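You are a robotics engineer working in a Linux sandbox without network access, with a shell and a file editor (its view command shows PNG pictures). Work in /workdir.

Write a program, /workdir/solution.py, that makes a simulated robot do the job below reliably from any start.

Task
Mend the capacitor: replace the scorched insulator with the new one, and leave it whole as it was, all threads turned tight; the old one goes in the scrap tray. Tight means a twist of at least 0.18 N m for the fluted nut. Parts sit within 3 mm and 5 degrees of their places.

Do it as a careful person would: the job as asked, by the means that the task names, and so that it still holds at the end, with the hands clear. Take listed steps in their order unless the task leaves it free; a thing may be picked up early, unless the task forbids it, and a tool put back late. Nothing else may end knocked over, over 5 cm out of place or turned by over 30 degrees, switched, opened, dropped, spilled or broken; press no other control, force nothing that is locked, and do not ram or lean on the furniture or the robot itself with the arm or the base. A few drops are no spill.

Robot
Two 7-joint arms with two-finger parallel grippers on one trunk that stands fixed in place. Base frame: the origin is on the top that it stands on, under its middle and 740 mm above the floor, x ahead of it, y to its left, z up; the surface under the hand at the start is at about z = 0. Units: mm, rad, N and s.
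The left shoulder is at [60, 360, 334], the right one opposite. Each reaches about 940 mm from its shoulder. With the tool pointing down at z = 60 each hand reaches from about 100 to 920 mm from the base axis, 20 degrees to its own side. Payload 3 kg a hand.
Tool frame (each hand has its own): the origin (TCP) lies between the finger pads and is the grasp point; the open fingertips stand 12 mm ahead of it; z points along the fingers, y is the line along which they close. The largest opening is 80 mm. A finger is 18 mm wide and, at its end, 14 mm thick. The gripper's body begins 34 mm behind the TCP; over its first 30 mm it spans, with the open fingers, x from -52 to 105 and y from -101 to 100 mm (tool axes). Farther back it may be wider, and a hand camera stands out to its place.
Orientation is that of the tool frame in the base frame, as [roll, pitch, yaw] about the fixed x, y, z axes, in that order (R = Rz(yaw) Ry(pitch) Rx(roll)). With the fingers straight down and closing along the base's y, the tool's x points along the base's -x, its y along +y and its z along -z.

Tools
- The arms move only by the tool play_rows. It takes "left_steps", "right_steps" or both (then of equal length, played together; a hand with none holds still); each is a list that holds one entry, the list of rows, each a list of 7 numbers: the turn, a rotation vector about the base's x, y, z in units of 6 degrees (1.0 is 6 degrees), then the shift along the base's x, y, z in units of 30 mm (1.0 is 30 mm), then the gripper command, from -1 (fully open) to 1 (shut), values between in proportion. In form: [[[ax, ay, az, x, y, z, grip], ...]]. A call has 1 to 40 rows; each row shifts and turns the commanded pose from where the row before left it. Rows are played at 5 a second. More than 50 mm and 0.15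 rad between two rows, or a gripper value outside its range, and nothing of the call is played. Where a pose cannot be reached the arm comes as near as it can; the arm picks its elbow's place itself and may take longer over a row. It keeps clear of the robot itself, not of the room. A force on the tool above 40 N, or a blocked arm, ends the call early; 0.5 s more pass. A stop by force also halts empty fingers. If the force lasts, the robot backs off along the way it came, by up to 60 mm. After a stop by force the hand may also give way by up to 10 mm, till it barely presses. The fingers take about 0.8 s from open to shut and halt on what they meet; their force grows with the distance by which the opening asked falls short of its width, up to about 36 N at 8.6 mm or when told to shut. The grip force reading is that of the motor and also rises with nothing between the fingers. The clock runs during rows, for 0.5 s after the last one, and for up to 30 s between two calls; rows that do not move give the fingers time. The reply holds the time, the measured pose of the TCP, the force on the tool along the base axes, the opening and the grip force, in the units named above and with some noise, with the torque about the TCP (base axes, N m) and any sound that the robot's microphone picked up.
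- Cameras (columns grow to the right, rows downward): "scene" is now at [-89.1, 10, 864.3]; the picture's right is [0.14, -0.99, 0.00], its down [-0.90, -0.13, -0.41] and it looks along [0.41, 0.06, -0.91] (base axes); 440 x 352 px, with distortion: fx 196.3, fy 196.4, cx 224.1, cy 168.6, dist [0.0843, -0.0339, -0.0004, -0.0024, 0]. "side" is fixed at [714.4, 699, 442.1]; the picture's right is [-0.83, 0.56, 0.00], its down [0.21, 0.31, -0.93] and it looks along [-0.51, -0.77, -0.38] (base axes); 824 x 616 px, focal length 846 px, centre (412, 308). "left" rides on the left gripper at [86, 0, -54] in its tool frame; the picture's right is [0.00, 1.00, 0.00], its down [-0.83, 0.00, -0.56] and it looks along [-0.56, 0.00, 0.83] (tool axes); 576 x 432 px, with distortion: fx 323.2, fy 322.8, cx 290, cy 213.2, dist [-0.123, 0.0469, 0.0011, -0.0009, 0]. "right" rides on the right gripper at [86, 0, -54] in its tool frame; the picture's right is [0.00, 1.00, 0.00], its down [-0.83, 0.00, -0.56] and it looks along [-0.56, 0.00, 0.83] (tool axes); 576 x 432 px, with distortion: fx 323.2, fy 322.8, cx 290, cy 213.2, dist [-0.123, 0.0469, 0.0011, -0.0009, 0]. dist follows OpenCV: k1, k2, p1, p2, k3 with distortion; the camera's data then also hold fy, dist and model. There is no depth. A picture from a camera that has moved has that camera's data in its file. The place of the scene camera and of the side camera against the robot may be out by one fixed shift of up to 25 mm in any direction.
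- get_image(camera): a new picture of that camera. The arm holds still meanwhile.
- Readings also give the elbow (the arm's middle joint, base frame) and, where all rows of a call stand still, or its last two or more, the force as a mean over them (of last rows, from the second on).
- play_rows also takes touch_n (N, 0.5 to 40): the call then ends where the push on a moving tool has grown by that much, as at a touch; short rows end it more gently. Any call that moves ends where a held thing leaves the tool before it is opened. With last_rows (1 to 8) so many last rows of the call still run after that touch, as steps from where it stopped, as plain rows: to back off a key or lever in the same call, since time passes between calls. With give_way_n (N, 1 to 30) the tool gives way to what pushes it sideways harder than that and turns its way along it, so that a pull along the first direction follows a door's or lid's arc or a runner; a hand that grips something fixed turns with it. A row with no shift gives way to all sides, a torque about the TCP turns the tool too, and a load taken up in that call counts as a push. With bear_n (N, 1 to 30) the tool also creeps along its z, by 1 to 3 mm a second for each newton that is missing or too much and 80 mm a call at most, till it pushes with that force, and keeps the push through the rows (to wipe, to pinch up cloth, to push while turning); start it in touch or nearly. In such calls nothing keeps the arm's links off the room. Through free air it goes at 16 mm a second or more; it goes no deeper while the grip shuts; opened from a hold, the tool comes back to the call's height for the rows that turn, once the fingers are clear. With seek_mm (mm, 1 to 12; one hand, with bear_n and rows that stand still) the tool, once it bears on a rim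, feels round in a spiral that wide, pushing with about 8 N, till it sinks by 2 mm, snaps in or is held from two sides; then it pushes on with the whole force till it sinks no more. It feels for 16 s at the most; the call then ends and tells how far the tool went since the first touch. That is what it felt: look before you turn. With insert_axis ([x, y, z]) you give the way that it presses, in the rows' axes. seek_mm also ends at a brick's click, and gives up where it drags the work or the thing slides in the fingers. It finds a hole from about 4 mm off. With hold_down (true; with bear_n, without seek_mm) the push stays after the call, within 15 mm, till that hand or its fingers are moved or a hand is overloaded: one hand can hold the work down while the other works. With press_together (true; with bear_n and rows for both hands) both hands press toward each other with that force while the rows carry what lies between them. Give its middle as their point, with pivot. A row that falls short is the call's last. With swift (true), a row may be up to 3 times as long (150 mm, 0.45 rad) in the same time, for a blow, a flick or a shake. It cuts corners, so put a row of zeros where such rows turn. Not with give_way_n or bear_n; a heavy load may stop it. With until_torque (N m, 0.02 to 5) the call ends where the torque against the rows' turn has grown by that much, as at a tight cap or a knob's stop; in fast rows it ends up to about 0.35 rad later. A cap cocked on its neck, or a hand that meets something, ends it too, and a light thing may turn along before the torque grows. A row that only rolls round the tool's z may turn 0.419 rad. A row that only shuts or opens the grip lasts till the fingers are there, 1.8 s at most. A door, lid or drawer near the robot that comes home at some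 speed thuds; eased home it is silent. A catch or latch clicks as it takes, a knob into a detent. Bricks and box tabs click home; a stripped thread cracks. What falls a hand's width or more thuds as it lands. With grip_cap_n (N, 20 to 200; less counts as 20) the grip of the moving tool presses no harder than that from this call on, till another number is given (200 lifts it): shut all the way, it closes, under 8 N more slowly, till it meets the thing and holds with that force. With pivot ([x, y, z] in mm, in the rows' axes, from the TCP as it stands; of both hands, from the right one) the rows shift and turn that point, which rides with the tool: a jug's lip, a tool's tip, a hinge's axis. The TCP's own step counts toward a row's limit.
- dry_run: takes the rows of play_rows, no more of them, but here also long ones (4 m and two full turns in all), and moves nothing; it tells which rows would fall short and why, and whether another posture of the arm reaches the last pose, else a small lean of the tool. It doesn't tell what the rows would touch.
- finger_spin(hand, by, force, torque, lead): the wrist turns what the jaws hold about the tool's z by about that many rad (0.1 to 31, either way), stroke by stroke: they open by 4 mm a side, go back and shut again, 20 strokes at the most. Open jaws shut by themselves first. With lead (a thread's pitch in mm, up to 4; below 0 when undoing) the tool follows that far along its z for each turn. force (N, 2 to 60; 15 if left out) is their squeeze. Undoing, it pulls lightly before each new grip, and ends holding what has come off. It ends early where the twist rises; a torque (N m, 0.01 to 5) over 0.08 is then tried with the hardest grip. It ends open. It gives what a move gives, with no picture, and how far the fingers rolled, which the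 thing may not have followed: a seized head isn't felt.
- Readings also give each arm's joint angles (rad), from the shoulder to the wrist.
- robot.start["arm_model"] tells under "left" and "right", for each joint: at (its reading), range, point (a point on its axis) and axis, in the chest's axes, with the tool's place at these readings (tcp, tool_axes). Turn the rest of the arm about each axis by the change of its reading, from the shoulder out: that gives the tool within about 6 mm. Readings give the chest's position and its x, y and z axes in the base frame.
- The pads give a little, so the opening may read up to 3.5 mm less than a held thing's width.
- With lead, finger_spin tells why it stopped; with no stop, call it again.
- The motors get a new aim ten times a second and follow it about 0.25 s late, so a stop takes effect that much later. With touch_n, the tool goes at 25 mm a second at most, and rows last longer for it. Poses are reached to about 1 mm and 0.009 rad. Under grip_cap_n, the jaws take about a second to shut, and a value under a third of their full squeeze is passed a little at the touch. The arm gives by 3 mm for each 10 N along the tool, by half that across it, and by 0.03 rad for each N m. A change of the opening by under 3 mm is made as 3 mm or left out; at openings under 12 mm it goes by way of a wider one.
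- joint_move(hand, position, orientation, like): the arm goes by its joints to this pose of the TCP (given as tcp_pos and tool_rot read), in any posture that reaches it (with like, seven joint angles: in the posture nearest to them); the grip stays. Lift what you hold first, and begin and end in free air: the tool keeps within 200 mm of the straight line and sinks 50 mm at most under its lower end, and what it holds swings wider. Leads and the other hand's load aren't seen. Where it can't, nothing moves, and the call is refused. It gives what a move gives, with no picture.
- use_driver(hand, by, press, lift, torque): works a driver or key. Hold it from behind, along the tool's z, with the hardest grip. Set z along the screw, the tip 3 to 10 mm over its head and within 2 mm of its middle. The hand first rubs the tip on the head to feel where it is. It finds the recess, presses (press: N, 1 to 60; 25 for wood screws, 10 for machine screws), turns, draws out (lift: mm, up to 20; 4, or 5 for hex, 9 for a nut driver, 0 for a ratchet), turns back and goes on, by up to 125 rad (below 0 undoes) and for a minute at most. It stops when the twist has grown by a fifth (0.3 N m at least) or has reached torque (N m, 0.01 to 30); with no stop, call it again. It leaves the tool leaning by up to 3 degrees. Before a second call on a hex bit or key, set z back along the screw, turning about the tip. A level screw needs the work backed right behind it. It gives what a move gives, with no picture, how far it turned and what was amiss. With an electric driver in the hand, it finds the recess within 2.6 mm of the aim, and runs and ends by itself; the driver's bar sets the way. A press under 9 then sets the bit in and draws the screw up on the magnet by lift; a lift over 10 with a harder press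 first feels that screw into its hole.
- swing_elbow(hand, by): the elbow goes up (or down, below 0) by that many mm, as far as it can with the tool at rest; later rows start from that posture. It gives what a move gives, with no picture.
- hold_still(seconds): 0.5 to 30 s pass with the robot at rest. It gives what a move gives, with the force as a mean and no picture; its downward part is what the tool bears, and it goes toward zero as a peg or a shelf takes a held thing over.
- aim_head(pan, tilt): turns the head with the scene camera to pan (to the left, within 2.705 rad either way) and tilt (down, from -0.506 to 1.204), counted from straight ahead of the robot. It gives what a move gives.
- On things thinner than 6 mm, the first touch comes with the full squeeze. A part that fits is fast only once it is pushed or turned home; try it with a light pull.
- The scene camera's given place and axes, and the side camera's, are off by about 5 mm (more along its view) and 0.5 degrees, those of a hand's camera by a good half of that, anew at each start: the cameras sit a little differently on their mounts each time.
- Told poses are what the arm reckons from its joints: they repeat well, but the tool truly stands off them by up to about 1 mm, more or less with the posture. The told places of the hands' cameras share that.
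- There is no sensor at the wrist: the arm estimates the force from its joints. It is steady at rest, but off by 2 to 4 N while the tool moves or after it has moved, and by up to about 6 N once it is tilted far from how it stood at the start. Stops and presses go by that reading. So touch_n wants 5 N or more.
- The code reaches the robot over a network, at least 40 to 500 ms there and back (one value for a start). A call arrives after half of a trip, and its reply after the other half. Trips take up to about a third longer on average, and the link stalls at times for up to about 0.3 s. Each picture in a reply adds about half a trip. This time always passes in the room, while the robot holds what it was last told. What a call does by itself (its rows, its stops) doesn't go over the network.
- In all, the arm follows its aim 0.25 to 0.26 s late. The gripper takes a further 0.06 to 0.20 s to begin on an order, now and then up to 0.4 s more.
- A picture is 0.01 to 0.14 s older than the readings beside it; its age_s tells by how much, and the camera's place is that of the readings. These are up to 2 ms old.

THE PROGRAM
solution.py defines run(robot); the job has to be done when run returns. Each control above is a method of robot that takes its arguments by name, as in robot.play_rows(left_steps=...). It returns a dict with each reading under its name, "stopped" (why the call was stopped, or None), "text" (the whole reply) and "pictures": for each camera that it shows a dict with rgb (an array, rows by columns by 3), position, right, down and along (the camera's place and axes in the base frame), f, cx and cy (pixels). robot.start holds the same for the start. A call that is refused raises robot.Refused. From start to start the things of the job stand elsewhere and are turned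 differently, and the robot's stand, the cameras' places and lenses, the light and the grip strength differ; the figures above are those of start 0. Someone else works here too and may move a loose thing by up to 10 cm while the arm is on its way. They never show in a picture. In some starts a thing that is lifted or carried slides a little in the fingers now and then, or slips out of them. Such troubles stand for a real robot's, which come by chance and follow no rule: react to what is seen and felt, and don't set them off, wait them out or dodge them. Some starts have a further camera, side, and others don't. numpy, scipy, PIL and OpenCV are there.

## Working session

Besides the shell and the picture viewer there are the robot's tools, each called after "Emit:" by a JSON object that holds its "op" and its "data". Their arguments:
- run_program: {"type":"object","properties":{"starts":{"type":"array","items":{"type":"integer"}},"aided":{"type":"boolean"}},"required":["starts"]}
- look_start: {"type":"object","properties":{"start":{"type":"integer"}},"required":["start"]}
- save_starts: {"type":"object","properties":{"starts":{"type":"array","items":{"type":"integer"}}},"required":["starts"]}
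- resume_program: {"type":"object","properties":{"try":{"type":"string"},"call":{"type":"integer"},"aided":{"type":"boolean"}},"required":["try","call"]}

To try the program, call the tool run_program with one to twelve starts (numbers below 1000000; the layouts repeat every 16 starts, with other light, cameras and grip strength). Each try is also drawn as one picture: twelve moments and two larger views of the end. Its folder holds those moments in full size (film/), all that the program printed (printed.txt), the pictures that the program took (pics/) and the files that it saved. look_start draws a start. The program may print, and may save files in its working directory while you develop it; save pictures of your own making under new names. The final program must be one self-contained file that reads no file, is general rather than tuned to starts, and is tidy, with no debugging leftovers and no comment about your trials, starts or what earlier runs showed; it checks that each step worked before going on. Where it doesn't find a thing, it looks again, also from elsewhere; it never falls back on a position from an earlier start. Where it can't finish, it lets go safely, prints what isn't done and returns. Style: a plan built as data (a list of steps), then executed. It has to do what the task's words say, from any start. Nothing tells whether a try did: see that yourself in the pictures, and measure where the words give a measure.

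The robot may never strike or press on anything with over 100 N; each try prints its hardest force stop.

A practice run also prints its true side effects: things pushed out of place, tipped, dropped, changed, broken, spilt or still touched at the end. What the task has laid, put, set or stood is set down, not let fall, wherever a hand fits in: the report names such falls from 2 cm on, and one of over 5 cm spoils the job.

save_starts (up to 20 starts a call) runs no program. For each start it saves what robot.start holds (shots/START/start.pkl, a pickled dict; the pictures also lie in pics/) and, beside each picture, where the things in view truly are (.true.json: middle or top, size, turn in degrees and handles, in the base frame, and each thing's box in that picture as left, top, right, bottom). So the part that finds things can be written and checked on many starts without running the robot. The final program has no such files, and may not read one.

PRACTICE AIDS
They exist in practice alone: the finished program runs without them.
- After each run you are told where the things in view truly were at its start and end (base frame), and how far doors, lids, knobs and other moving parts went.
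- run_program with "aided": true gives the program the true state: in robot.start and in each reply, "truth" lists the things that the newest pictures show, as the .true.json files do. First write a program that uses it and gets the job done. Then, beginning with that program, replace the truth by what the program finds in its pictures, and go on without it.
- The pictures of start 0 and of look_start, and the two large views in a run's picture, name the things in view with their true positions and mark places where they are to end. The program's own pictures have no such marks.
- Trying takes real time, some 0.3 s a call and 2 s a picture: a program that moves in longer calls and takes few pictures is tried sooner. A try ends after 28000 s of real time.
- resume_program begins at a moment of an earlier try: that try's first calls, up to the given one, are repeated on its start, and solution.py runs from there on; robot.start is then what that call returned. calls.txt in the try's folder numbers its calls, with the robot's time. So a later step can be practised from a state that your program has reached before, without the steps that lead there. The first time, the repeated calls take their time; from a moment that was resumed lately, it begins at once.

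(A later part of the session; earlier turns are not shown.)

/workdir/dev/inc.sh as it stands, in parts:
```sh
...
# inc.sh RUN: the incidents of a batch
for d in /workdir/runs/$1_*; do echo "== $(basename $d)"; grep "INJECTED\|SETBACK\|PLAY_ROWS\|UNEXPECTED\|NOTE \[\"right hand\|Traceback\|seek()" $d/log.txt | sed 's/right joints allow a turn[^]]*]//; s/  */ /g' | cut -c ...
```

Emit:
{"op": "run_program", "data": {"starts": [72,74,63,64,66,67,68,69,70,71,75,76], "aided": true}}

```text
start 72: the program ran to its end; ended at 1236 s after 816 calls; force stops 0; side effects: none; picture: runs/044_start72/film.png
truly, at the start (base frame, mm): capacitor chassis middle [283.0, 87.0, 46.0], turned -67.0 degrees; stand-off middle [264.0, 133.0, 28.0], turned -67.0 degrees; stand-off middle [302.0, 41.0, 28.0], turned -67.0 degrees; lower plate middle [283.0, 87.0, 45.0], turned -67.0 degrees; new insulator middle [110.0, -142.0, 25.0], turned -111.0 degrees; terminal plate middle [283.0, 87.0, 72.0], turned -67.0 degrees; clamp bridge middle [283.0, 87.0, 64.0], turned -67.0 degrees; fluted nut middle [264.0, 133.0, 76.0], turned -67.0 degrees; fluted nut middle [302.0, 41.0, 76.0], turned -67.0 degrees; scorched insulator middle [283.0, 87.0, 50.0], turned -67.0 degrees; scrap top [397.0, -231.0, 4.0], turned -109.0 degrees; leaflet middle [531.0, 149.0, 133.0], turned -91.0 degrees; spares carton middle [650.0, 550.0, 85.0], turned -93.0 degrees; scrap tray middle [397.0, -231.0, 18.0], turned -109.0 degrees
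truly, at the end (base frame, mm): capacitor chassis middle [283.0, 85.0, 46.0], turned -68.0 degrees; stand-off middle [264.0, 132.0, 28.0], turned -68.0 degrees; stand-off middle [302.0, 39.0, 28.0], turned -68.0 degrees; new insulator middle [284.0, 85.0, 50.0], turned -68.0 degrees; terminal plate middle [283.0, 85.0, 72.0], turned -68.0 degrees; clamp bridge middle [283.0, 85.0, 64.0], turned -68.0 degrees; fluted nut middle [264.0, 132.0, 76.0], turned -51.0 degrees; fluted nut middle [302.0, 39.0, 76.0], turned -58.0 degrees; scorched insulator middle [401.0, -229.0, 7.0], turned -109.0 degrees; scrap top [398.0, -232.0, 4.0], turned -109.0 degrees; leaflet middle [531.0, 149.0, 133.0], turned -91.0 degrees; plate rest middle [240.0, 300.0, 11.0], turned -90.0 degrees; insulator rest middle [110.0, -142.0, 11.0], turned -111.0 degrees; scrap tray middle [398.0, -232.0, 18.0], turned -109.0 degrees
put on terminal plate: the terminal plate slipped out of the fingers
put on terminal plate: the terminal plate slipped out of the fingers
put on second nut: the second nut slipped out of the fingers
The capacitor is mended and the scorched insulator lies in the scrap tray.
calls 810 clock 1235 real 1863

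start 74: the program ran to its end; ended at 1039 s after 767 calls; force stops 0; side effects: none; picture: runs/044_start74/film.png
truly, at the start (base frame, mm): capacitor chassis middle [225.0, 221.0, 46.0], turned -90.0 degrees; stand-off middle [225.0, 271.0, 28.0], turned -90.0 degrees; stand-off middle [224.0, 171.0, 28.0], turned -90.0 degrees; new insulator middle [125.0, -9.0, 25.0], turned -82.0 degrees; terminal plate middle [225.0, 221.0, 72.0], turned -90.0 degrees; clamp bridge middle [225.0, 221.0, 64.0], turned -90.0 degrees; fluted nut middle [225.0, 271.0, 76.0], turned -90.0 degrees; fluted nut middle [224.0, 171.0, 76.0], turned -90.0 degrees; scorched insulator middle [225.0, 221.0, 50.0], turned -90.0 degrees; scrap top [386.0, 3.0, 4.0], turned -95.0 degrees; leaflet middle [569.0, 210.0, 133.0], turned -92.0 degrees; scrap tray middle [386.0, 3.0, 18.0], turned -95.0 degrees; plate rest middle [240.0, 500.0, 11.0], turned -90.0 degrees; spares carton middle [650.0, 750.0, 85.0], turned -93.0 degrees; insulator rest middle [125.0, -9.0, 11.0], turned -82.0 degrees
truly, at the end (base frame, mm): capacitor chassis middle [228.0, 219.0, 46.0], turned -90.0 degrees; stand-off middle [229.0, 269.0, 28.0], turned -91.0 degrees; stand-off middle [228.0, 169.0, 28.0], turned -91.0 degrees; new insulator middle [228.0, 218.0, 50.0], turned -91.0 degrees; terminal plate middle [228.0, 219.0, 72.0], turned -90.0 degrees; clamp bridge middle [228.0, 219.0, 64.0], turned -90.0 degrees; fluted nut middle [229.0, 269.0, 76.0], turned -48.0 degrees; fluted nut middle [228.0, 169.0, 76.0], turned -36.0 degrees; scorched insulator middle [387.0, 6.0, 7.0], turned -95.0 degrees; scrap top [386.0, 4.0, 4.0], turned -95.0 degrees; insulator rest middle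 [125.0, -9.0, 11.0], turned -82.0 degrees; scrap tray middle [386.0, 4.0, 18.0], turned -95.0 degrees; leaflet middle [569.0, 210.0, 133.0], turned -92.0 degrees
take off terminal plate: the terminal plate slipped out of the fingers
put on second nut: the second nut slipped out of the fingers
The capacitor is mended and the scorched insulator lies in the scrap tray.
calls 765 clock 1039 real 1728

start 63: the program ran to its end; ended at 1170 s after 798 calls; force stops 0; side effects: none; picture: runs/044_start63/film.png
truly, at the start (base frame, mm): capacitor chassis middle [121.0, 203.0, 46.0], turned -158.0 degrees; stand-off middle [167.0, 222.0, 28.0], turned -158.0 degrees; stand-off middle [75.0, 184.0, 28.0], turned -158.0 degrees; lower plate middle [121.0, 203.0, 45.0], turned -158.0 degrees; new insulator middle [174.0, -77.0, 25.0], turned -79.0 degrees; terminal plate middle [121.0, 203.0, 72.0], turned -158.0 degrees; clamp bridge middle [121.0, 203.0, 64.0], turned -158.0 degrees; fluted nut middle [167.0, 222.0, 76.0], turned -158.0 degrees; fluted nut middle [75.0, 184.0, 76.0], turned -158.0 degrees; scorched insulator middle [121.0, 203.0, 50.0], turned -158.0 degrees; scrap top [325.0, -104.0, 4.0], turned -103.0 degrees; leaflet middle [511.0, 267.0, 133.0], turned -87.0 degrees; spares carton middle [600.0, 700.0, 85.0], turned -93.0 degrees; scrap tray middle [325.0, -104.0, 18.0], turned -103.0 degrees; plate rest middle [190.0, 450.0, 11.0], turned -90.0 degrees
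truly, at the end (base frame, mm): capacitor chassis middle [120.0, 200.0, 46.0], turned -159.0 degrees; stand-off middle [166.0, 218.0, 28.0], turned -159.0 degrees; stand-off middle [73.0, 182.0, 28.0], turned -159.0 degrees; lower plate middle [120.0, 200.0, 45.0], turned -159.0 degrees; new insulator middle [120.0, 201.0, 50.0], turned -159.0 degrees; terminal plate middle [119.0, 201.0, 72.0], turned -159.0 degrees; clamp bridge middle [119.0, 201.0, 64.0], turned -159.0 degrees; fluted nut middle [166.0, 218.0, 76.0], turned -9.0 degrees; fluted nut middle [73.0, 182.0, 76.0], turned -155.0 degrees; scorched insulator middle [321.0, -108.0, 7.0], turned 77.0 degrees; scrap top [322.0, -104.0, 4.0], turned -103.0 degrees; insulator rest middle [174.0, -77.0, 11.0], turned -79.0 degrees; leaflet middle [511.0, 267.0, 133.0], turned -87.0 degrees; plate rest middle [190.0, 450.0, 11.0], turned -90.0 degrees; scrap tray middle [322.0, -104.0, 18.0], turned -103.0 degrees
take off first nut: the first nut slipped out of the fingers
scrap scorched insulator: the scorched insulator slipped out of the fingers
The capacitor is mended and the scorched insulator lies in the scrap tray.
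calls 794 clock 1170 real 1880

start 64: the program ran to its end; ended at 1012 s after 722 calls; force stops 0; side effects: none; picture: runs/044_start64/film.png
truly, at the start (base frame, mm): capacitor chassis middle [302.0, 158.0, 46.0], turned -61.0 degrees; stand-off middle [278.0, 202.0, 28.0], turned -61.0 degrees; stand-off middle [326.0, 114.0, 28.0], turned -61.0 degrees; new insulator middle [202.0, -71.0, 25.0], turned -80.0 degrees; terminal plate middle [302.0, 158.0, 72.0], turned -61.0 degrees; clamp bridge middle [302.0, 158.0, 64.0], turned -61.0 degrees; fluted nut middle [278.0, 202.0, 76.0], turned -61.0 degrees; fluted nut middle [326.0, 114.0, 76.0], turned -61.0 degrees; scorched insulator middle [302.0, 158.0, 50.0], turned -61.0 degrees; scrap top [357.0, -118.0, 4.0], turned -91.0 degrees; leaflet middle [570.0, 94.0, 133.0], turned -85.0 degrees; scrap tray middle [357.0, -118.0, 18.0], turned -91.0 degrees; spares carton middle [650.0, 650.0, 85.0], turned -93.0 degrees; insulator rest middle [202.0, -71.0, 11.0], turned -80.0 degrees
truly, at the end (base frame, mm): capacitor chassis middle [302.0, 158.0, 46.0], turned -62.0 degrees; stand-off middle [278.0, 202.0, 28.0], turned -62.0 degrees; stand-off middle [326.0, 114.0, 28.0], turned -62.0 degrees; new insulator middle [301.0, 158.0, 50.0], turned -62.0 degrees; terminal plate middle [302.0, 158.0, 72.0], turned -62.0 degrees; clamp bridge middle [301.0, 158.0, 64.0], turned -61.0 degrees; fluted nut middle [278.0, 202.0, 76.0], turned -9.0 degrees; fluted nut middle [326.0, 114.0, 76.0], turned -8.0 degrees; scorched insulator middle [356.0, -116.0, 7.0], turned -91.0 degrees; scrap top [356.0, -118.0, 4.0], turned -91.0 degrees; leaflet middle [570.0, 94.0, 133.0],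 turned -85.0 degrees; insulator rest middle [202.0, -71.0, 11.0], turned -80.0 degrees; scrap tray middle [356.0, -118.0, 18.0], turned -91.0 degrees; plate rest middle [240.0, 400.0, 11.0], turned -90.0 degrees
scrap scorched insulator: the scorched insulator slipped out of the fingers
put on clamp bridge: the clamp bridge slipped out of the fingers
The capacitor is mended and the scorched insulator lies in the scrap tray.
calls 718 clock 1012 real 1665

start 66: the program ran to its end; ended at 1014 s after 713 calls; force stops 0; side effects: none; picture: runs/044_start66/film.png
truly, at the start (base frame, mm): capacitor chassis middle [275.0, 159.0, 46.0], turned -32.0 degrees; stand-off middle [232.0, 185.0, 28.0], turned -32.0 degrees; stand-off middle [317.0, 133.0, 28.0], turned -32.0 degrees; lower plate middle [275.0, 159.0, 45.0], turned -32.0 degrees; new insulator middle [133.0, -87.0, 25.0], turned -75.0 degrees; terminal plate middle [275.0, 159.0, 72.0], turned -32.0 degrees; clamp bridge middle [275.0, 159.0, 64.0], turned -32.0 degrees; fluted nut middle [232.0, 185.0, 76.0], turned -32.0 degrees; fluted nut middle [317.0, 133.0, 76.0], turned -32.0 degrees; scorched insulator middle [275.0, 159.0, 50.0], turned -32.0 degrees; scrap top [314.0, -101.0, 4.0], turned -113.0 degrees; leaflet middle [585.0, 149.0, 133.0], turned -103.0 degrees; spares carton middle [650.0, 650.0, 85.0], turned -93.0 degrees; scrap tray middle [314.0, -101.0, 18.0], turned -113.0 degrees; plate rest middle [240.0, 400.0, 11.0], turned -90.0 degrees
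truly, at the end (base frame, mm): capacitor chassis middle [274.0, 157.0, 46.0], turned -32.0 degrees; stand-off middle [232.0, 183.0, 28.0], turned -32.0 degrees; stand-off middle [317.0, 131.0, 28.0], turned -32.0 degrees; lower plate middle [274.0, 157.0, 45.0], turned -32.0 degrees; new insulator middle [274.0, 157.0, 50.0], turned -32.0 degrees; terminal plate middle [274.0, 157.0, 72.0], turned -32.0 degrees; clamp bridge middle [275.0, 157.0, 64.0], turned -32.0 degrees; fluted nut middle [232.0, 183.0, 76.0], turned 57.0 degrees; fluted nut middle [317.0, 130.0, 76.0], turned -7.0 degrees; scorched insulator middle [316.0, -99.0, 7.0], turned -113.0 degrees; scrap top [315.0, -101.0, 4.0], turned -113.0 degrees; leaflet middle [585.0, 149.0, 133.0], turned -103.0 degrees; scrap tray middle [315.0, -101.0, 18.0], turned -113.0 degrees; plate rest middle [240.0, 400.0, 11.0], turned -90.0 degrees; insulator rest middle [133.0, -87.0, 11.0], turned -75.0 degrees
put on new insulator: the new insulator slipped out of the fingers
put on second nut: the second nut slipped out of the fingers
The capacitor is mended and the scorched insulator lies in the scrap tray.
calls 709 clock 1014 real 1739

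start 67: the program ran to its end; ended at 946 s after 689 calls; force stops 0; side effects: none; picture: runs/044_start67/film.png
truly, at the start (base frame, mm): capacitor chassis middle [182.0, 147.0, 46.0], turned -83.0 degrees; stand-off middle [176.0, 196.0, 28.0], turned -83.0 degrees; stand-off middle [188.0, 97.0, 28.0], turned -83.0 degrees; lower plate middle [182.0, 147.0, 45.0], turned -83.0 degrees; new insulator middle [192.0, -78.0, 25.0], turned -68.0 degrees; terminal plate middle [182.0, 147.0, 72.0], turned -83.0 degrees; clamp bridge middle [182.0, 147.0, 64.0], turned -83.0 degrees; fluted nut middle [176.0, 196.0, 76.0], turned -83.0 degrees; fluted nut middle [188.0, 97.0, 76.0], turned -83.0 degrees; scorched insulator middle [182.0, 147.0, 50.0], turned -83.0 degrees; scrap top [366.0, -123.0, 4.0], turned -87.0 degrees; leaflet middle [466.0, 253.0, 133.0], turned -80.0 degrees; spares carton middle [650.0, 650.0, 85.0], turned -93.0 degrees; plate rest middle [240.0, 400.0, 11.0], turned -90.0 degrees
truly, at the end (base frame, mm): capacitor chassis middle [210.0, 145.0, 46.0], turned -82.0 degrees; stand-off middle [203.0, 194.0, 28.0], turned -82.0 degrees; stand-off middle [217.0, 95.0, 28.0], turned -82.0 degrees; lower plate middle [209.0, 145.0, 45.0], turned -82.0 degrees; new insulator middle [192.0, -78.0, 25.0], turned -68.0 degrees; terminal plate middle [597.0, -91.0, 19.0], turned 94.0 degrees; clamp bridge middle [502.0, -116.0, 5.0], turned -83.0 degrees; fluted nut middle [247.0, 3.0, 7.0], turned -119.0 degrees; fluted nut middle [270.0, -69.0, 7.0], turned -25.0 degrees; scorched insulator middle [310.0, 46.0, 3.0], turned -109.0 degrees; scrap top [375.0, -125.0, 4.0], turned -91.0 degrees; insulator rest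 middle [192.0, -78.0, 11.0], turned -68.0 degrees; scrap tray middle [375.0, -125.0, 18.0], turned -91.0 degrees; leaflet middle [466.0, 253.0, 133.0], turned -80.0 degrees
take off terminal plate: the terminal plate slipped out of the fingers
take off terminal plate: the terminal plate has fallen and is not to be seen
scrap scorched insulator: the scorched insulator slipped out of the fingers
scrap scorched insulator: the scorched insulator has fallen and is not to be seen
scrap scorched insulator: the scorched insulator has fallen and is not to be seen
scrap scorched insulator: the scorched insulator has fallen and is not to be seen
scrap scorched insulator: the scorched insulator has fallen and is not to be seen
scrap scorched insulator: the scorched insulator has fallen and is not to be seen
scrap scorched insulator: the scorched insulator slipped out of the fingers
scrap scorched insulator: the hand has no way to grip the scorched insulator
Not done: scrap scorched insulator; put on new insulator; put on terminal plate; put on clamp bridge; put on first nut; screw tight first nut; put on second nut; screw tight second nut; put back capacitor; inspect capacitor; withdraw
calls 685 clock 946 real 1340

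start 68: the program ran to its end; ended at 1252 s after 920 calls; force stops 0; side effects: none; picture: runs/044_start68/film.png
truly, at the start (base frame, mm): capacitor chassis middle [276.0, 180.0, 46.0], turned -72.0 degrees; stand-off middle [260.0, 228.0, 28.0], turned -72.0 degrees; stand-off middle [291.0, 133.0, 28.0], turned -72.0 degrees; new insulator middle [243.0, -64.0, 25.0], turned -107.0 degrees; terminal plate middle [276.0, 180.0, 72.0], turned -72.0 degrees; clamp bridge middle [276.0, 180.0, 64.0], turned -72.0 degrees; fluted nut middle [260.0, 228.0, 76.0], turned -72.0 degrees; fluted nut middle [291.0, 133.0, 76.0], turned -72.0 degrees; scorched insulator middle [276.0, 180.0, 50.0], turned -72.0 degrees; scrap top [430.0, -145.0, 4.0], turned -82.0 degrees; leaflet middle [545.0, 242.0, 133.0], turned -79.0 degrees; scrap tray middle [430.0, -145.0, 18.0], turned -82.0 degrees; plate rest middle [240.0, 400.0, 11.0], turned -90.0 degrees
truly, at the end (base frame, mm): capacitor chassis middle [275.0, 180.0, 46.0], turned -72.0 degrees; stand-off middle [260.0, 227.0, 28.0], turned -72.0 degrees; stand-off middle [291.0, 132.0, 28.0], turned -72.0 degrees; new insulator middle [275.0, 180.0, 50.0], turned -72.0 degrees; terminal plate middle [275.0, 179.0, 72.0], turned 108.0 degrees; clamp bridge middle [275.0, 179.0, 64.0], turned -72.0 degrees; fluted nut middle [260.0, 227.0, 76.0], turned -128.0 degrees; fluted nut middle [291.0, 132.0, 76.0], turned 147.0 degrees; scorched insulator middle [433.0, -143.0, 7.0], turned -82.0 degrees; scrap top [432.0, -145.0, 4.0], turned -81.0 degrees; leaflet middle [545.0, 242.0, 133.0], turned -79.0 degrees; insulator rest middle [243.0, -64.0, 11.0], turned -107.0 degrees; plate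 rest middle [240.0, 400.0, 11.0], turned -90.0 degrees
take off clamp bridge: the clamp bridge slipped out of the fingers
take off terminal plate: the terminal plate slipped out of the fingers
put on terminal plate: the terminal plate slipped out of the fingers
put on terminal plate: the terminal plate slipped out of the fingers
put on second nut: the second nut slipped out of the fingers
put on second nut: the second nut slipped out of the fingers
put on second nut: the second nut slipped out of the fingers
The capacitor is mended and the scorched insulator lies in the scrap tray.
calls 906 clock 1252 real 1880

start 69: the program ran to its end; ended at 1187 s after 786 calls; force stops 0; side effects: none; picture: runs/044_start69/film.png
truly, at the start (base frame, mm): capacitor chassis middle [191.0, 124.0, 46.0], turned -88.0 degrees; stand-off middle [189.0, 173.0, 28.0], turned -88.0 degrees; stand-off middle [192.0, 74.0, 28.0], turned -88.0 degrees; new insulator middle [250.0, -95.0, 25.0], turned -102.0 degrees; terminal plate middle [191.0, 124.0, 72.0], turned -88.0 degrees; clamp bridge middle [191.0, 124.0, 64.0], turned -88.0 degrees; fluted nut middle [189.0, 173.0, 76.0], turned -88.0 degrees; fluted nut middle [192.0, 74.0, 76.0], turned -88.0 degrees; scorched insulator middle [191.0, 124.0, 50.0], turned -88.0 degrees; scrap top [475.0, -114.0, 4.0], turned -93.0 degrees; leaflet middle [447.0, 254.0, 133.0], turned -88.0 degrees; scrap tray middle [475.0, -114.0, 18.0], turned -93.0 degrees; plate rest middle [240.0, 400.0, 11.0], turned -90.0 degrees; spares carton middle [650.0, 650.0, 85.0], turned -93.0 degrees
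truly, at the end (base frame, mm): capacitor chassis middle [191.0, 123.0, 46.0], turned -88.0 degrees; stand-off middle [189.0, 173.0, 28.0], turned -88.0 degrees; stand-off middle [192.0, 73.0, 28.0], turned -88.0 degrees; new insulator middle [191.0, 122.0, 50.0], turned -88.0 degrees; terminal plate middle [190.0, 123.0, 72.0], turned -88.0 degrees; clamp bridge middle [191.0, 123.0, 64.0], turned -88.0 degrees; fluted nut middle [189.0, 173.0, 76.0], turned -31.0 degrees; fluted nut middle [192.0, 73.0, 76.0], turned -128.0 degrees; scorched insulator middle [478.0, -112.0, 7.0], turned -93.0 degrees; scrap top [478.0, -114.0, 4.0], turned -93.0 degrees; insulator rest middle [250.0, -95.0, 11.0], turned -102.0 degrees; leaflet middle [447.0, 254.0, 133.0], turned -88.0 degrees
put on new insulator: the new insulator slipped out of the fingers
put on terminal plate: the terminal plate slipped out of the fingers
put on terminal plate: the terminal plate slipped out of the fingers
The capacitor is mended and the scorched insulator lies in the scrap tray.
calls 780 clock 1187 real 1797

start 70: the program ran to its end; ended at 1135 s after 758 calls; force stops 0; side effects: none; picture: runs/044_start70/film.png
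truly, at the start (base frame, mm): capacitor chassis middle [223.0, 245.0, 46.0], turned -70.0 degrees; stand-off middle [206.0, 291.0, 28.0], turned -70.0 degrees; stand-off middle [241.0, 198.0, 28.0], turned -70.0 degrees; new insulator middle [251.0, -47.0, 25.0], turned -92.0 degrees; terminal plate middle [223.0, 245.0, 72.0], turned -70.0 degrees; clamp bridge middle [223.0, 245.0, 64.0], turned -70.0 degrees; fluted nut middle [206.0, 291.0, 76.0], turned -70.0 degrees; fluted nut middle [241.0, 198.0, 76.0], turned -70.0 degrees; scorched insulator middle [223.0, 245.0, 50.0], turned -70.0 degrees; scrap top [433.0, -38.0, 4.0], turned -70.0 degrees; leaflet middle [510.0, 359.0, 133.0], turned -95.0 degrees; scrap tray middle [433.0, -38.0, 18.0], turned -70.0 degrees; plate rest middle [240.0, 500.0, 11.0], turned -90.0 degrees; spares carton middle [650.0, 750.0, 85.0], turned -93.0 degrees
truly, at the end (base frame, mm): capacitor chassis middle [266.0, 214.0, 46.0], turned -70.0 degrees; stand-off middle [249.0, 261.0, 28.0], turned -70.0 degrees; stand-off middle [284.0, 167.0, 28.0], turned -70.0 degrees; new insulator middle [266.0, 214.0, 51.0], turned -70.0 degrees; terminal plate middle [266.0, 215.0, 72.0], turned -70.0 degrees; clamp bridge middle [450.0, -1.0, 14.0], turned -67.0 degrees; fluted nut middle [176.0, 17.0, 7.0], turned -7.0 degrees; fluted nut middle [332.0, -68.0, 7.0], turned -13.0 degrees; scorched insulator middle [436.0, -35.0, 7.0], turned -71.0 degrees; scrap top [436.0, -36.0, 4.0], turned -70.0 degrees; insulator rest middle [251.0, -47.0, 11.0], turned -92.0 degrees; scrap tray middle [436.0, -36.0, 18.0], turned -70.0 degrees; leaflet middle [510.0, 359.0, 133.0], turned -95.0 degrees
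take off clamp bridge: the clamp bridge slipped out of the fingers
put on terminal plate: the terminal plate slipped out of the fingers
put on clamp bridge: the clamp bridge slipped out of the fingers
put on clamp bridge: the clamp bridge was not where the pictures had shown it
put on clamp bridge: the fingers did not come down on the clamp bridge
put on clamp bridge: not found: clamp bridge
put on clamp bridge: not found: clamp bridge
put on clamp bridge: not found: clamp bridge
put on clamp bridge: not found: clamp bridge
put on clamp bridge: not found: clamp bridge
While letting go: not found: clamp bridge
Not done: put on clamp bridge; put on first nut; screw tight first nut; put on second nut; screw tight second nut; put back capacitor; inspect capacitor; withdraw
calls 754 clock 1135 real 1594

start 71: the program ran to its end; ended at 1400 s after 828 calls; force stops 0; side effects: none; picture: runs/044_start71/film.png
truly, at the start (base frame, mm): capacitor chassis middle [173.0, 149.0, 46.0], turned -78.0 degrees; stand-off middle [162.0, 198.0, 28.0], turned -78.0 degrees; stand-off middle [183.0, 100.0, 28.0], turned -78.0 degrees; new insulator middle [344.0, -193.0, 25.0], turned -62.0 degrees; terminal plate middle [173.0, 149.0, 72.0], turned -78.0 degrees; clamp bridge middle [173.0, 149.0, 64.0], turned -78.0 degrees; fluted nut middle [162.0, 198.0, 76.0], turned -78.0 degrees; fluted nut middle [183.0, 100.0, 76.0], turned -78.0 degrees; scorched insulator middle [173.0, 149.0, 50.0], turned -78.0 degrees; scrap top [359.0, 50.0, 4.0], turned -86.0 degrees; leaflet middle [574.0, 105.0, 133.0], turned -95.0 degrees; spares carton middle [650.0, 600.0, 85.0], turned -93.0 degrees; scrap tray middle [359.0, 50.0, 18.0], turned -86.0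 degrees; plate rest middle [240.0, 350.0, 11.0], turned -90.0 degrees; insulator rest middle [344.0, -193.0, 11.0], turned -62.0 degrees
truly, at the end (base frame, mm): capacitor chassis middle [175.0, 144.0, 46.0], turned -78.0 degrees; stand-off middle [164.0, 193.0, 28.0], turned -78.0 degrees; stand-off middle [185.0, 95.0, 28.0], turned -78.0 degrees; new insulator middle [174.0, 144.0, 50.0], turned -78.0 degrees; terminal plate middle [174.0, 144.0, 72.0], turned -78.0 degrees; clamp bridge middle [175.0, 145.0, 64.0], turned -78.0 degrees; fluted nut middle [164.0, 193.0, 76.0], turned -57.0 degrees; fluted nut middle [185.0, 96.0, 76.0], turned -49.0 degrees; scorched insulator middle [362.0, 53.0, 7.0], turned -86.0 degrees; scrap top [361.0, 50.0, 4.0], turned -86.0 degrees; scrap tray middle [361.0, 50.0, 18.0], turned -86.0 degrees; plate rest middle [240.0, 350.0, 11.0], turned -90.0 degrees
take off clamp bridge: the clamp bridge slipped out of the fingers
put on terminal plate: the terminal plate slipped out of the fingers
put on second nut: the second nut slipped out of the fingers
The capacitor is mended and the scorched insulator lies in the scrap tray.
calls 824 clock 1400 real 2073

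start 75: the program ran to its end; ended at 1450 s after 1099 calls; force stops 0; side effects: none; picture: runs/044_start75/film.png
truly, at the start (base frame, mm): capacitor chassis middle [233.0, 265.0, 46.0], turned -109.0 degrees; stand-off middle [250.0, 312.0, 28.0], turned -109.0 degrees; stand-off middle [217.0, 218.0, 28.0], turned -109.0 degrees; new insulator middle [154.0, -14.0, 25.0], turned -87.0 degrees; terminal plate middle [233.0, 265.0, 72.0], turned -109.0 degrees; clamp bridge middle [233.0, 265.0, 64.0], turned -109.0 degrees; fluted nut middle [250.0, 312.0, 76.0], turned -109.0 degrees; fluted nut middle [217.0, 218.0, 76.0], turned -109.0 degrees; scorched insulator middle [233.0, 265.0, 50.0], turned -109.0 degrees; scrap top [299.0, -68.0, 4.0], turned -107.0 degrees; leaflet middle [577.0, 166.0, 133.0], turned -80.0 degrees; plate rest middle [240.0, 500.0, 11.0], turned -90.0 degrees; scrap tray middle [299.0, -68.0, 18.0], turned -107.0 degrees
truly, at the end (base frame, mm): capacitor chassis middle [248.0, 255.0, 46.0], turned -107.0 degrees; stand-off middle [263.0, 303.0, 28.0], turned -107.0 degrees; stand-off middle [234.0, 208.0, 28.0], turned -107.0 degrees; new insulator middle [248.0, 255.0, 50.0], turned -107.0 degrees; terminal plate middle [248.0, 256.0, 72.0], turned -107.0 degrees; clamp bridge middle [248.0, 255.0, 64.0], turned -107.0 degrees; fluted nut middle [263.0, 303.0, 76.0], turned -136.0 degrees; fluted nut middle [234.0, 207.0, 76.0], turned -91.0 degrees; scorched insulator middle [300.0, -69.0, 7.0], turned 73.0 degrees; scrap top [299.0, -68.0, 4.0], turned -107.0 degrees; insulator rest middle [155.0, -14.0, 11.0], turned -87.0 degrees; leaflet middle [577.0, 166.0, 133.0], turned -80.0 degrees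; plate rest middle [240.0, 500.0, 11.0], turned -90.0 degrees; scrap tray middle [299.0, -68.0, 18.0], turned -107.0 degrees
take off second nut: the second nut slipped out of the fingers
scrap scorched insulator: the scorched insulator slipped out of the fingers
put on first nut: the first nut slipped out of the fingers
put on first nut: the first nut slipped out of the fingers
put on first nut: the first nut slipped out of the fingers
put on first nut: the first nut slipped out of the fingers
screw tight first nut: the right arm was stopped: out of reach
screw tight first nut: the right arm was stopped: out of reach
screw tight first nut: the right arm was stopped: out of reach
put on second nut: the second nut slipped out of the fingers
The capacitor is mended and the scorched insulator lies in the scrap tray.
calls 1085 clock 1450 real 2067

start 76: the program ran to its end; ended at 1172 s after 849 calls; force stops 0; side effects: none; picture: runs/044_start76/film.png
truly, at the start (base frame, mm): capacitor chassis middle [218.0, 224.0, 46.0], turned -102.0 degrees; stand-off middle [229.0, 273.0, 28.0], turned -102.0 degrees; stand-off middle [207.0, 175.0, 28.0], turned -102.0 degrees; lower plate middle [218.0, 224.0, 45.0], turned -102.0 degrees; new insulator middle [253.0, -39.0, 25.0], turned -85.0 degrees; terminal plate middle [218.0, 224.0, 72.0], turned -102.0 degrees; clamp bridge middle [218.0, 224.0, 64.0], turned -102.0 degrees; fluted nut middle [229.0, 273.0, 76.0], turned -102.0 degrees; fluted nut middle [207.0, 175.0, 76.0], turned -102.0 degrees; scorched insulator middle [218.0, 224.0, 50.0], turned -102.0 degrees; scrap top [370.0, -70.0, 4.0], turned -90.0 degrees; leaflet middle [567.0, 106.0, 133.0], turned -81.0 degrees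; spares carton middle [650.0, 700.0, 85.0], turned -93.0 degrees; scrap tray middle [370.0, -70.0, 18.0], turned -90.0 degrees; plate rest middle [240.0, 450.0, 11.0], turned -90.0 degrees
truly, at the end (base frame, mm): capacitor chassis middle [223.0, 222.0, 46.0], turned -102.0 degrees; stand-off middle [234.0, 271.0, 28.0], turned -102.0 degrees; stand-off middle [213.0, 173.0, 28.0], turned -102.0 degrees; lower plate middle [222.0, 222.0, 45.0], turned -102.0 degrees; new insulator middle [223.0, 223.0, 50.0], turned -102.0 degrees; terminal plate middle [223.0, 222.0, 72.0], turned 78.0 degrees; clamp bridge middle [223.0, 223.0, 64.0], turned -102.0 degrees; fluted nut middle [234.0, 270.0, 76.0], turned -66.0 degrees; fluted nut middle [213.0, 173.0, 76.0], turned 25.0 degrees; scorched insulator middle [372.0, -65.0, 7.0], turned -90.0 degrees; scrap top [372.0, -70.0, 4.0], turned -90.0 degrees; insulator rest middle [253.0, -39.0, 11.0], turned -85.0 degrees; plate rest middle [240.0, 450.0, 11.0], turned -90.0 degrees; leaflet middle [567.0, 106.0, 133.0], turned -81.0 degrees; scrap tray middle [372.0, -70.0, 18.0], turned -90.0 degrees
take off second nut: the second nut slipped out of the fingers
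take off terminal plate: the right arm was stopped: out of reach
scrap scorched insulator: the scorched insulator slipped out of the fingers
put on terminal plate: the right arm was stopped: out of reach
put on terminal plate: the right arm was stopped: out of reach
put on terminal plate: the right arm was stopped: out of reach
put on first nut: the first nut slipped out of the fingers
The capacitor is mended and the scorched insulator lies in the scrap tray.
calls 845 clock 1172 real 1927
```

```bash
cd /workdir; grep -c INJECTED runs/044_*/log.txt | sed 's/.*start//; s/.log.txt//' | tr '\n' ' '; echo; n=$(grep "===== scrap" runs/044_start67/log.txt | awk '{print $1}'); grep "INJECTED\|SETBACK\|find_fallen\|LOST TRUTH\|take_up\|drag" runs/044_start67/log.txt | awk -v n=$n '$1>=n' | sed 's/  */ /g' | uniq -f2 | cut -c1-190 | head -40
```

```text
63:2 64:2 66:2 67:2 68:7 69:3 70:2 71:2 72:3 74:1 75:7 76:2 
 388 538.4 take_up(scorched insulator) -> None hold [-0.5 -0.0 -3.5 -3.142 -0.002 -0.000] w 53.4 f 44.4
 394 543.9 INJECTED DROP scorched insulator at [321.1, -0.9, 125.2] w 0.0
 396 550.3 SETBACK the scorched insulator slipped out of the fingers
 401 553.7 LOST TRUTH scorched insulator [([311.0, 25.0, 28.0], -87.0, 17)]
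 409 566.3 find_fallen(scorched insulator,(view,view,view)) -> False 0.48[204.9 150.3 52.8 -1.416 -0.023 -0.024] 0.47[247.6 78.3 5.8 0.071 -0.019 -0.253] tipping (0, 0) [321.1 -0.7 121.4 -1.
 413 573.7 LOST TRUTH scorched insulator [([311.0, 25.0, 28.0], -87.0, 17)]
 439 606.4 find_fallen(scorched insulator,(view,view,view)) -> False 0.51[314.0 23.6 18.7 -1.480 -0.197 0.007] 0.43[315.5 23.4 11.9 -1.448 -0.048 -0.032] tipping (0, 0) [247.9 79.1 0.3 0.066
 439 606.4 SETBACK the scorched insulator has fallen and is not to be seen
 443 612.5 LOST TRUTH scorched insulator [([311.0, 25.0, 28.0], -87.0, 17)]
 452 623.8 find_fallen(scorched insulator,(view,view,view)) -> False 0.48[250.0 78.7 1.6 0.074 0.027 -0.010] 0.45[201.3 149.7 46.1 -1.442 0.010 -0.130] tipping (0, 0) [321.1 -0.7 121.4 -1.46
 456 632.6 LOST TRUTH scorched insulator [([311.0, 25.0, 28.0], -87.0, 17)]
 480 658.0 find_fallen(scorched insulator,(view,view,view)) -> False 0.48[249.9 78.6 1.3 0.075 0.024 0.025] 0.44[247.5 78.1 6.5 0.070 -0.015 -0.238] tipping (0, 0) [314.3 22.2 1.1 -1.483]
 480 658.0 SETBACK the scorched insulator has fallen and is not to be seen
 484 664.4 LOST TRUTH scorched insulator [([311.0, 25.0, 28.0], -87.0, 17)]
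 492 676.9 find_fallen(scorched insulator,(view,view,view)) -> False 0.49[368.9 86.5 9.1 -3.090 0.014 0.321] 0.47[249.9 79.2 1.1 0.077 0.028 -0.021] tipping (0, 0) [321.1 -0.7 121.4 -1.464]
 496 684.9 LOST TRUTH scorched insulator [([311.0, 25.0, 28.0], -87.0, 17)]
 521 718.9 find_fallen(scorched insulator,(view,view,view)) -> False 0.46[249.9 79.8 -0.8 0.063 0.004 0.029] 0.45[247.8 79.2 3.3 0.060 -0.055 -0.249] tipping (0, 0) [315.1 22.4 1.2 -1.465]
 521 718.9 SETBACK the scorched insulator has fallen and is not to be seen
 525 725.2 LOST TRUTH scorched insulator [([311.0, 25.0, 28.0], -87.0, 17)]
 533 738.0 find_fallen(scorched insulator,(view,view,view)) -> False 0.59[202.3 152.7 50.3 -1.419 -0.021 -0.047] 0.46[201.2 149.7 43.5 -1.381 -0.170 -0.034] tipping (0, 0) [321.1 -0.7 121.4 
 537 746.2 LOST TRUTH scorched insulator [([311.0, 25.0, 28.0], -87.0, 17)]
 561 776.2 find_fallen(scorched insulator,(view,view,view)) -> False 0.44[248.7 77.8 -2.1 0.079 -0.108 -0.224] 0.43[249.9 79.6 -0.6 0.057 -0.022 -0.046] tipping (0, 0) [247.9 79.6 -0.5 0.063
 561 776.2 SETBACK the scorched insulator has fallen and is not to be seen
 565 783.3 LOST TRUTH scorched insulator [([311.0, 25.0, 28.0], -87.0, 17)]
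 574 794.7 find_fallen(scorched insulator,(view,view,view)) -> False 0.48[249.8 78.6 3.3 0.077 0.047 -0.023] 0.44[247.6 78.6 5.0 0.068 -0.035 -0.261] tipping (0, 0) [321.1 -0.7 121.4 -1.464]
 578 803.8 LOST TRUTH scorched insulator [([311.0, 25.0, 28.0], -87.0, 17)]
 602 829.3 find_fallen(scorched insulator,(view,view,view)) -> False 0.49[368.8 86.4 12.2 0.051 -0.042 -0.354] 0.49[368.9 86.5 13.9 0.058 -0.070 -0.326] tipping (0, 0) [315.7 22.5 0.9 -1.467
 602 829.3 SETBACK the scorched insulator has fallen and is not to be seen
 606 835.7 LOST TRUTH scorched insulator [([311.0, 25.0, 28.0], -87.0, 17)]
 614 848.0 find_fallen(scorched insulator,(view,view,view)) -> False 0.54[201.2 153.6 48.6 -1.419 -0.030 -0.044] 0.46[205.0 146.1 44.0 -1.384 -0.159 -0.018] tipping (0, 0) [321.1 -0.7 121.4 
 618 856.1 LOST TRUTH scorched insulator [([311.0, 25.0, 28.0], -87.0, 17)]
 643 891.0 find_fallen(scorched insulator,(view,view,view)) -> True 0.82[311.0 23.9 25.8 -1.519 -0.284 0.005] 0.61[311.6 23.4 24.3 -1.510 -0.259 0.017] tipping (0, 0) [311.0 23.9 25.8 -1.519
 659 914.4 take_up(scorched insulator) -> None hold [-3.4 -0.0 -2.3 -3.142 0.001 0.000] w 53.4 f 43.5
 666 919.8 SETBACK the scorched insulator slipped out of the fingers
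 671 923.6 LOST TRUTH scorched insulator [([310.0, 46.0, 3.0], -109.0, 0)]
 679 936.3 find_fallen(scorched insulator,(view,view,view)) -> True 0.97[309.3 46.3 -0.0 -1.904 -0.003 0.003] 0.50[310.7 46.0 3.9 -1.897 -0.011 0.039] tipping (0, 0) [309.3 46.3 -0.0 -1.904]
 683 943.8 SETBACK the hand has no way to grip the scorched insulator
```

```bash
cd /workdir; n=$(grep "===== put on clamp" runs/044_start70/log.txt | awk '{print $1}'); grep "INJECTED\|SETBACK\|find_fallen\|LOST TRUTH\|take_up\|drag\|recognise(clamp\|touch_down" runs/044_start70/log.txt | awk -v n=$n '$1>=n' | sed 's/  */ /g' | uniq -f2 | cut -c1-190 | head -36
```

```text
 475 704.4 recognise(clamp bridge,(view)) -> True 0.94[571.4 -7.5 -0.3 -1.352] TRUE d=[-0.6 0.5] dz=-0 dyaw=-0 tilt=0
 478 709.3 recognise(clamp bridge,(view)) -> True 0.99[571.9 -7.3 -0.1 -1.352] TRUE d=[-0.1 0.7] dz=-0 dyaw=-0 tilt=0
 482 715.7 take_up(clamp bridge) -> None hold [0.3 0.0 -13.1 -3.142 0.002 -0.000] w 27.5 f 42.5
 488 720.8 INJECTED DROP clamp bridge at [473.8, 8.5, 159.7] w 0.0
 490 726.5 SETBACK the clamp bridge slipped out of the fingers
 495 730.5 LOST TRUTH clamp bridge [([450.0, -1.0, 14.0], -67.0, 180)]
 504 745.0 find_fallen(clamp bridge,(view,view,view)) -> True 0.56[446.8 -3.5 3.2 -1.103 -0.102 -0.008] 0.44[450.3 -1.7 9.7 -1.073 -0.147 -0.014] tipping (0, 0) [446.8 -3.5 3.2 -1.103 -0.102
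 509 759.8 recognise(clamp bridge,(view)) -> False 0.47[448.6 0.1 3.4 -1.170 -0.102 -0.008] 0.42[447.9 -3.3 3.5 -1.120 -0.102 -0.008] TRUE d=[-3.2 -2.5] dz=-6 dyaw=4 tilt=180
 513 764.5 recognise(clamp bridge,(view),reach=200) -> True 0.61[449.8 -2.5 3.2 -1.164 -0.102 -0.008] 0.52[446.9 4.3 3.1 -1.165 -0.102 -0.008] TRUE d=[-0.2 -1.5] dz=-6 dyaw=0 tilt=180
 518 770.5 recognise(clamp bridge,(view)) -> True 0.62[449.7 -3.1 5.0 -1.164 -0.102 -0.008] 0.49[448.3 0.1 4.0 -1.167 -0.102 -0.008] TRUE d=[-0.3 -2.1] dz=-4 dyaw=0 tilt=180
 521 776.5 recognise(clamp bridge,(view)) -> False 0.51[449.7 -4.1 6.0 -1.156 -0.102 -0.008] 0.48[448.5 -0.2 8.0 -1.153 -0.102 -0.008] TRUE d=[-0.3 -2.1] dz=-4 dyaw=0 tilt=180
 526 782.6 recognise(clamp bridge,(view),reach=200) -> True 0.66[449.8 -2.9 5.2 -1.166 -0.102 -0.008] 0.49[449.1 -1.2 4.8 -1.166 -0.102 -0.008] TRUE d=[-0.2 -1.9] dz=-4 dyaw=0 tilt=180
 531 788.5 recognise(clamp bridge,(view)) -> True 0.64[450.0 -3.3 6.0 -1.165 -0.102 -0.008] 0.43[446.3 5.0 6.5 -1.176 -0.102 -0.008] TRUE d=[-0. -2.3] dz=-3 dyaw=0 tilt=180
 534 794.4 recognise(clamp bridge,(view)) -> False 0.52[450.0 -4.1 6.1 -1.157 -0.102 -0.008] 0.50[448.7 -0.2 7.9 -1.153 -0.102 -0.008] TRUE d=[-0. -2.3] dz=-3 dyaw=0 tilt=180
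 539 800.6 recognise(clamp bridge,(view),reach=200) -> True 0.67[450.2 -3.2 5.8 -1.164 -0.102 -0.008] 0.56[447.5 3.2 5.6 -1.165 -0.102 -0.008] TRUE d=[ 0.2 -2.2] dz=-3 dyaw=0 tilt=180
 544 806.7 recognise(clamp bridge,(view)) -> True 0.65[449.9 -3.2 6.2 -1.165 -0.102 -0.008] 0.46[448.7 -0.5 6.5 -1.165 -0.102 -0.008] TRUE d=[-0.1 -2.2] dz=-3 dyaw=0 tilt=180
 547 812.8 recognise(clamp bridge,(view)) -> False 0.54[449.7 -3.8 6.0 -1.157 -0.102 -0.008] 0.49[448.7 -0.2 8.1 -1.154 -0.102 -0.008] TRUE d=[-0.1 -2.2] dz=-3 dyaw=0 tilt=180
 552 819.1 recognise(clamp bridge,(view),reach=200) -> True 0.66[449.8 -3.0 6.1 -1.164 -0.102 -0.008] 0.57[447.0 3.4 5.7 -1.166 -0.102 -0.008] TRUE d=[-0.2 -2. ] dz=-3 dyaw=0 tilt=180
 557 825.0 recognise(clamp bridge,(view)) -> True 0.56[450.1 -3.3 6.4 -1.167 -0.102 -0.008] 0.46[446.4 4.9 6.8 -1.177 -0.102 -0.008] TRUE d=[ 0.1 -2.3] dz=-3 dyaw=0 tilt=180
 560 831.1 recognise(clamp bridge,(view)) -> False 0.51[450.2 -4.1 6.4 -1.159 -0.102 -0.008] 0.47[448.8 -0.0 8.1 -1.155 -0.102 -0.008] TRUE d=[ 0.1 -2.3] dz=-3 dyaw=0 tilt=180
 565 837.5 recognise(clamp bridge,(view),reach=200) -> True 0.68[450.0 -2.8 6.2 -1.165 -0.102 -0.008] TRUE d=[-0. -1.8] dz=-3 dyaw=0 tilt=180
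 565 837.5 SETBACK the clamp bridge was not where the pictures had shown it
 566 837.5 drag(clamp bridge,[436.0 29.9 24.7 0.349],[417.7 22.0 24.7 0.349])
 575 857.1 touch_down(24.65) -> 6.35 
 575 857.1 SETBACK the fingers did not come down on the clamp bridge
 580 861.8 LOST TRUTH clamp bridge [([450.0, -1.0, 14.0], -67.0, 180)]
 588 872.1 find_fallen(clamp bridge,(view,view,view)) -> False 0.37[457.4 -50.6 1.1 -1.337 0.033 -0.256] 0.34[456.2 -50.2 2.2 -1.349 -0.014 -0.210] tipping (0, 0) [450.0 -2.8 6.2 -1.165 -0.1
 592 884.5 LOST TRUTH clamp bridge [([450.0, -1.0, 14.0], -67.0, 180)]
 605 899.0 recognise(clamp bridge,(view,view,view,view),reach=420) -> False TRUE d=[-0. -1.8] dz=-3 dyaw=0 tilt=180
 605 899.0 SETBACK not found: clamp bridge
 609 907.0 LOST TRUTH clamp bridge [([450.0, -1.0, 14.0], -67.0, 180)]
 617 917.6 find_fallen(clamp bridge,(view,view,view)) -> False 0.34[458.0 -46.9 6.9 -1.366 0.038 -0.134] 0.34[436.1 -10.3 6.4 -0.790 -0.042 0.238] tipping (0, 0) [450.0 -2.8 6.2 -1.165 -0.10
 622 930.5 LOST TRUTH clamp bridge [([450.0, -1.0, 14.0], -67.0, 180)]
 635 944.6 recognise(clamp bridge,(view,view,view,view),reach=420) -> False TRUE d=[-0. -1.8] dz=-3 dyaw=0 tilt=180
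 635 944.6 SETBACK not found: clamp bridge
 639 953.4 LOST TRUTH clamp bridge [([450.0, -1.0, 14.0], -67.0, 180)]
```

```bash
cd /workdir; for r in 75 76; do grep -B7 "SETBACK the right arm was stopped" runs/044_start$r/log.txt | grep -v "PIC right" | sed 's/right joints allow a turn[^]]*]//; s/  */ /g' | cut -c1-330 | tail -24; echo ======; done
```

```text
 833 1083.7 stroke(first nut,4.24,-0.16,press=1.00) -> None z 87.8 w 24.1 e [-0.1 -0.2 0.9 0.004 -0.005 -0.002] F [3.7, -3.6, 1.8]
 836 1089.1 settle([262.4 303.8 87.9 4.242],within=0.80) -> None e [0.1 -0.1 0.0 -0.004 -0.004 0.004] trim [-0.4 -0.2 0.9 -0.003]
 838 1093.4 stroke(first nut,4.24,-0.16,press=0.00) -> None z 87.0 w 24.6 e [-0.0 -0.2 -0.0 0.001 -0.002 0.006] F [1.5, -0.1, 3.1]
 840 1094.4 measure_lift(first nut) -> None 0.94[248.0 255.7 -0.0 4.419] 0.76[262.5 303.6 72.9 4.419] lift 3.90 TRUE d=[-0.5 -0.4] dz=-0 dyaw=0 tilt=0
 842 1098.6 settle([262.5 303.6 86.9 4.242],within=0.80) -> None e [-0.6 0.5 -0.7 -0.001 -0.005 0.002] trim [-0.4 -0.2 0.9 -0.003]
 844 1102.8 NOTE ["right hand out of reach, approached as far as the arm can: row 13 (row 13: the arm would meet the robot's body; short by 0.0 mm and 0.087 rad)"]
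 844 1102.8 SETBACK the right arm was stopped: out of reach
--
 857 1117.2 feel(87.09,pace=2) -> False at [262.4 304.3 85.8 0.388 0.002 0.002] F [2.0, -1.5, 1.4]
 859 1117.2 stroke_range(first nut) -> (-0.16,4.24) 
 859 1117.2 run_down(first nut,-0.16,4.24)
 860 1117.2 measure_lift(first nut) -> None 0.91[247.1 255.2 0.1 4.411] 0.72[262.0 302.9 72.4 4.411] lift 3.24 TRUE d=[-1. -1.1] dz=0 dyaw=0 tilt=0
 862 1121.2 settle([262.0 302.9 86.4 4.241],within=0.80) -> None e [-0.3 -0.0 -0.9 -0.000 0.006 0.002] trim [0.0 0.0 0.0 0.000]
 864 1125.3 NOTE ["right hand out of reach, approached as far as the arm can: row 13 (row 13: the arm would meet the robot's body; short by 0.0 mm and 0.07 rad)"]
 864 1125.3 SETBACK the right arm was stopped: out of reach
--
 879 1141.3 feel(85.57,pace=2) -> False at [262.5 303.5 85.3 0.382 0.003 -0.001] F [1.0, 0.4, 1.9]
 881 1141.3 stroke_range(first nut) -> (-0.16,4.24) 
 881 1141.3 run_down(first nut,-0.16,4.24)
 882 1141.3 measure_lift(first nut) -> None 0.93[247.0 255.4 0.3 4.413] 0.78[261.8 303.2 71.7 4.413] lift 2.36 TRUE d=[-1.2 -0.8] dz=1 dyaw=0 tilt=0
 884 1145.2 settle([261.8 303.2 85.7 4.241],within=0.80) -> None e [0.1 -0.4 -0.4 -0.001 0.009 0.002] trim [0.9 0.2 0.5 -0.008]
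 886 1149.6 NOTE ["right hand out of reach, approached as far as the arm can: row 13 (row 13: the arm would meet the robot's body; short by 0.0 mm and 0.087 rad)"]
 886 1149.6 SETBACK the right arm was stopped: out of reach
======
 315 432.5 lay_aside(terminal plate)
 316 432.5 choose(arr(2135, 6),arr(2135,),lay the terminal plate aside) -> [68.1 160.0 20.1 1.962 -0.003 0.001] cheapest 57
 316 432.5 set_down([68.1 160.0 20.1 1.962 -0.003 0.001],0.00)
 319 439.8 travel([68.1 160.0 50.1 1.962 -0.003 0.001]) -> None at [68.1 159.6 64.9 1.969 -0.002 0.004] q [1.56, 0.41, -0.01, 2.32, 0.02, 0.41, -0.43]
 320 439.8 check_hold(view) -> True 0.98[-0.0 -0.1 -20.1 -0.020 -0.002 -0.006] hold [-0.0 -0.1 -20.1 -0.020 -0.002 -0.006] TRUE d=[-0.9 0.6] dz=-0 dyaw=-0 tilt=0
 321 440.9 NOTE ["right hand out of reach, approached as far as the arm can: row 2 (row 2: the arm would meet the robot's body; short by 4.0 mm and 0.0 rad)"]
 321 440.9 SETBACK the right arm was stopped: out of reach
--
 446 581.2 recognise(terminal plate,(view)) -> True 0.96[67.9 160.2 -0.0 1.944] TRUE d=[-1.1 0.2] dz=-0 dyaw=-1 tilt=0
 448 585.5 feel(60.00) -> False at [67.7 160.8 59.9 1.946 -0.002 -0.002] F [-1.3, -0.1, -1.2]
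 449 585.5 recognise(terminal plate,(view)) -> True 0.99[68.0 160.2 -0.2 1.943] TRUE d=[-1. 0.2] dz=-0 dyaw=-1 tilt=0
 450 586.5 settle([68.0 160.2 60.0 1.943]) -> None e [-0.3 0.5 -0.1 0.003 -0.000 -0.002] trim [0.0 0.0 0.0 0.000]
 451 587.4 NOTE ["right hand out of reach, approached as far as the arm can: row 2 (row 2: the arm would meet the robot's body; short by 5.0 mm and 0.0 rad)"]
 451 587.4 SETBACK the right arm was stopped: out of reach
--
 458 591.6 recognise(terminal plate,(view)) -> True 0.96[68.0 160.4 0.1 1.943] TRUE d=[-1. 0.4] dz=0 dyaw=-1 tilt=0
 460 595.9 feel(60.00) -> False at [68.2 160.7 59.9 1.590 -0.002 0.002] F [-1.5, -0.8, -0.6]
 461 595.9 recognise(terminal plate,(view)) -> True 0.95[68.1 160.0 0.1 1.942] TRUE d=[-0.9 0. ] dz=0 dyaw=-1 tilt=0
 462 596.8 settle([68.1 160.0 60.0 1.592]) -> None e [0.1 0.6 -0.2 -0.002 -0.002 0.002] trim [0.0 0.0 0.0 0.000]
 463 598.4 NOTE ["right hand out of reach, approached as far as the arm can: row 5 (row 5: the arm would meet the robot's body; short by 5.0 mm and 0.0 rad)"]
 463 598.4 SETBACK the right arm was stopped: out of reach
 463 598.4 recover()
 464 599.2 NOTE ["right hand out of reach, approached as far as the arm can: row 1 (row 1: the arm would meet the robot's body; short by 4.0 mm and 0.0 rad)"]
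 465 599.9 SETBACK the right arm was stopped: out of reach
======
```

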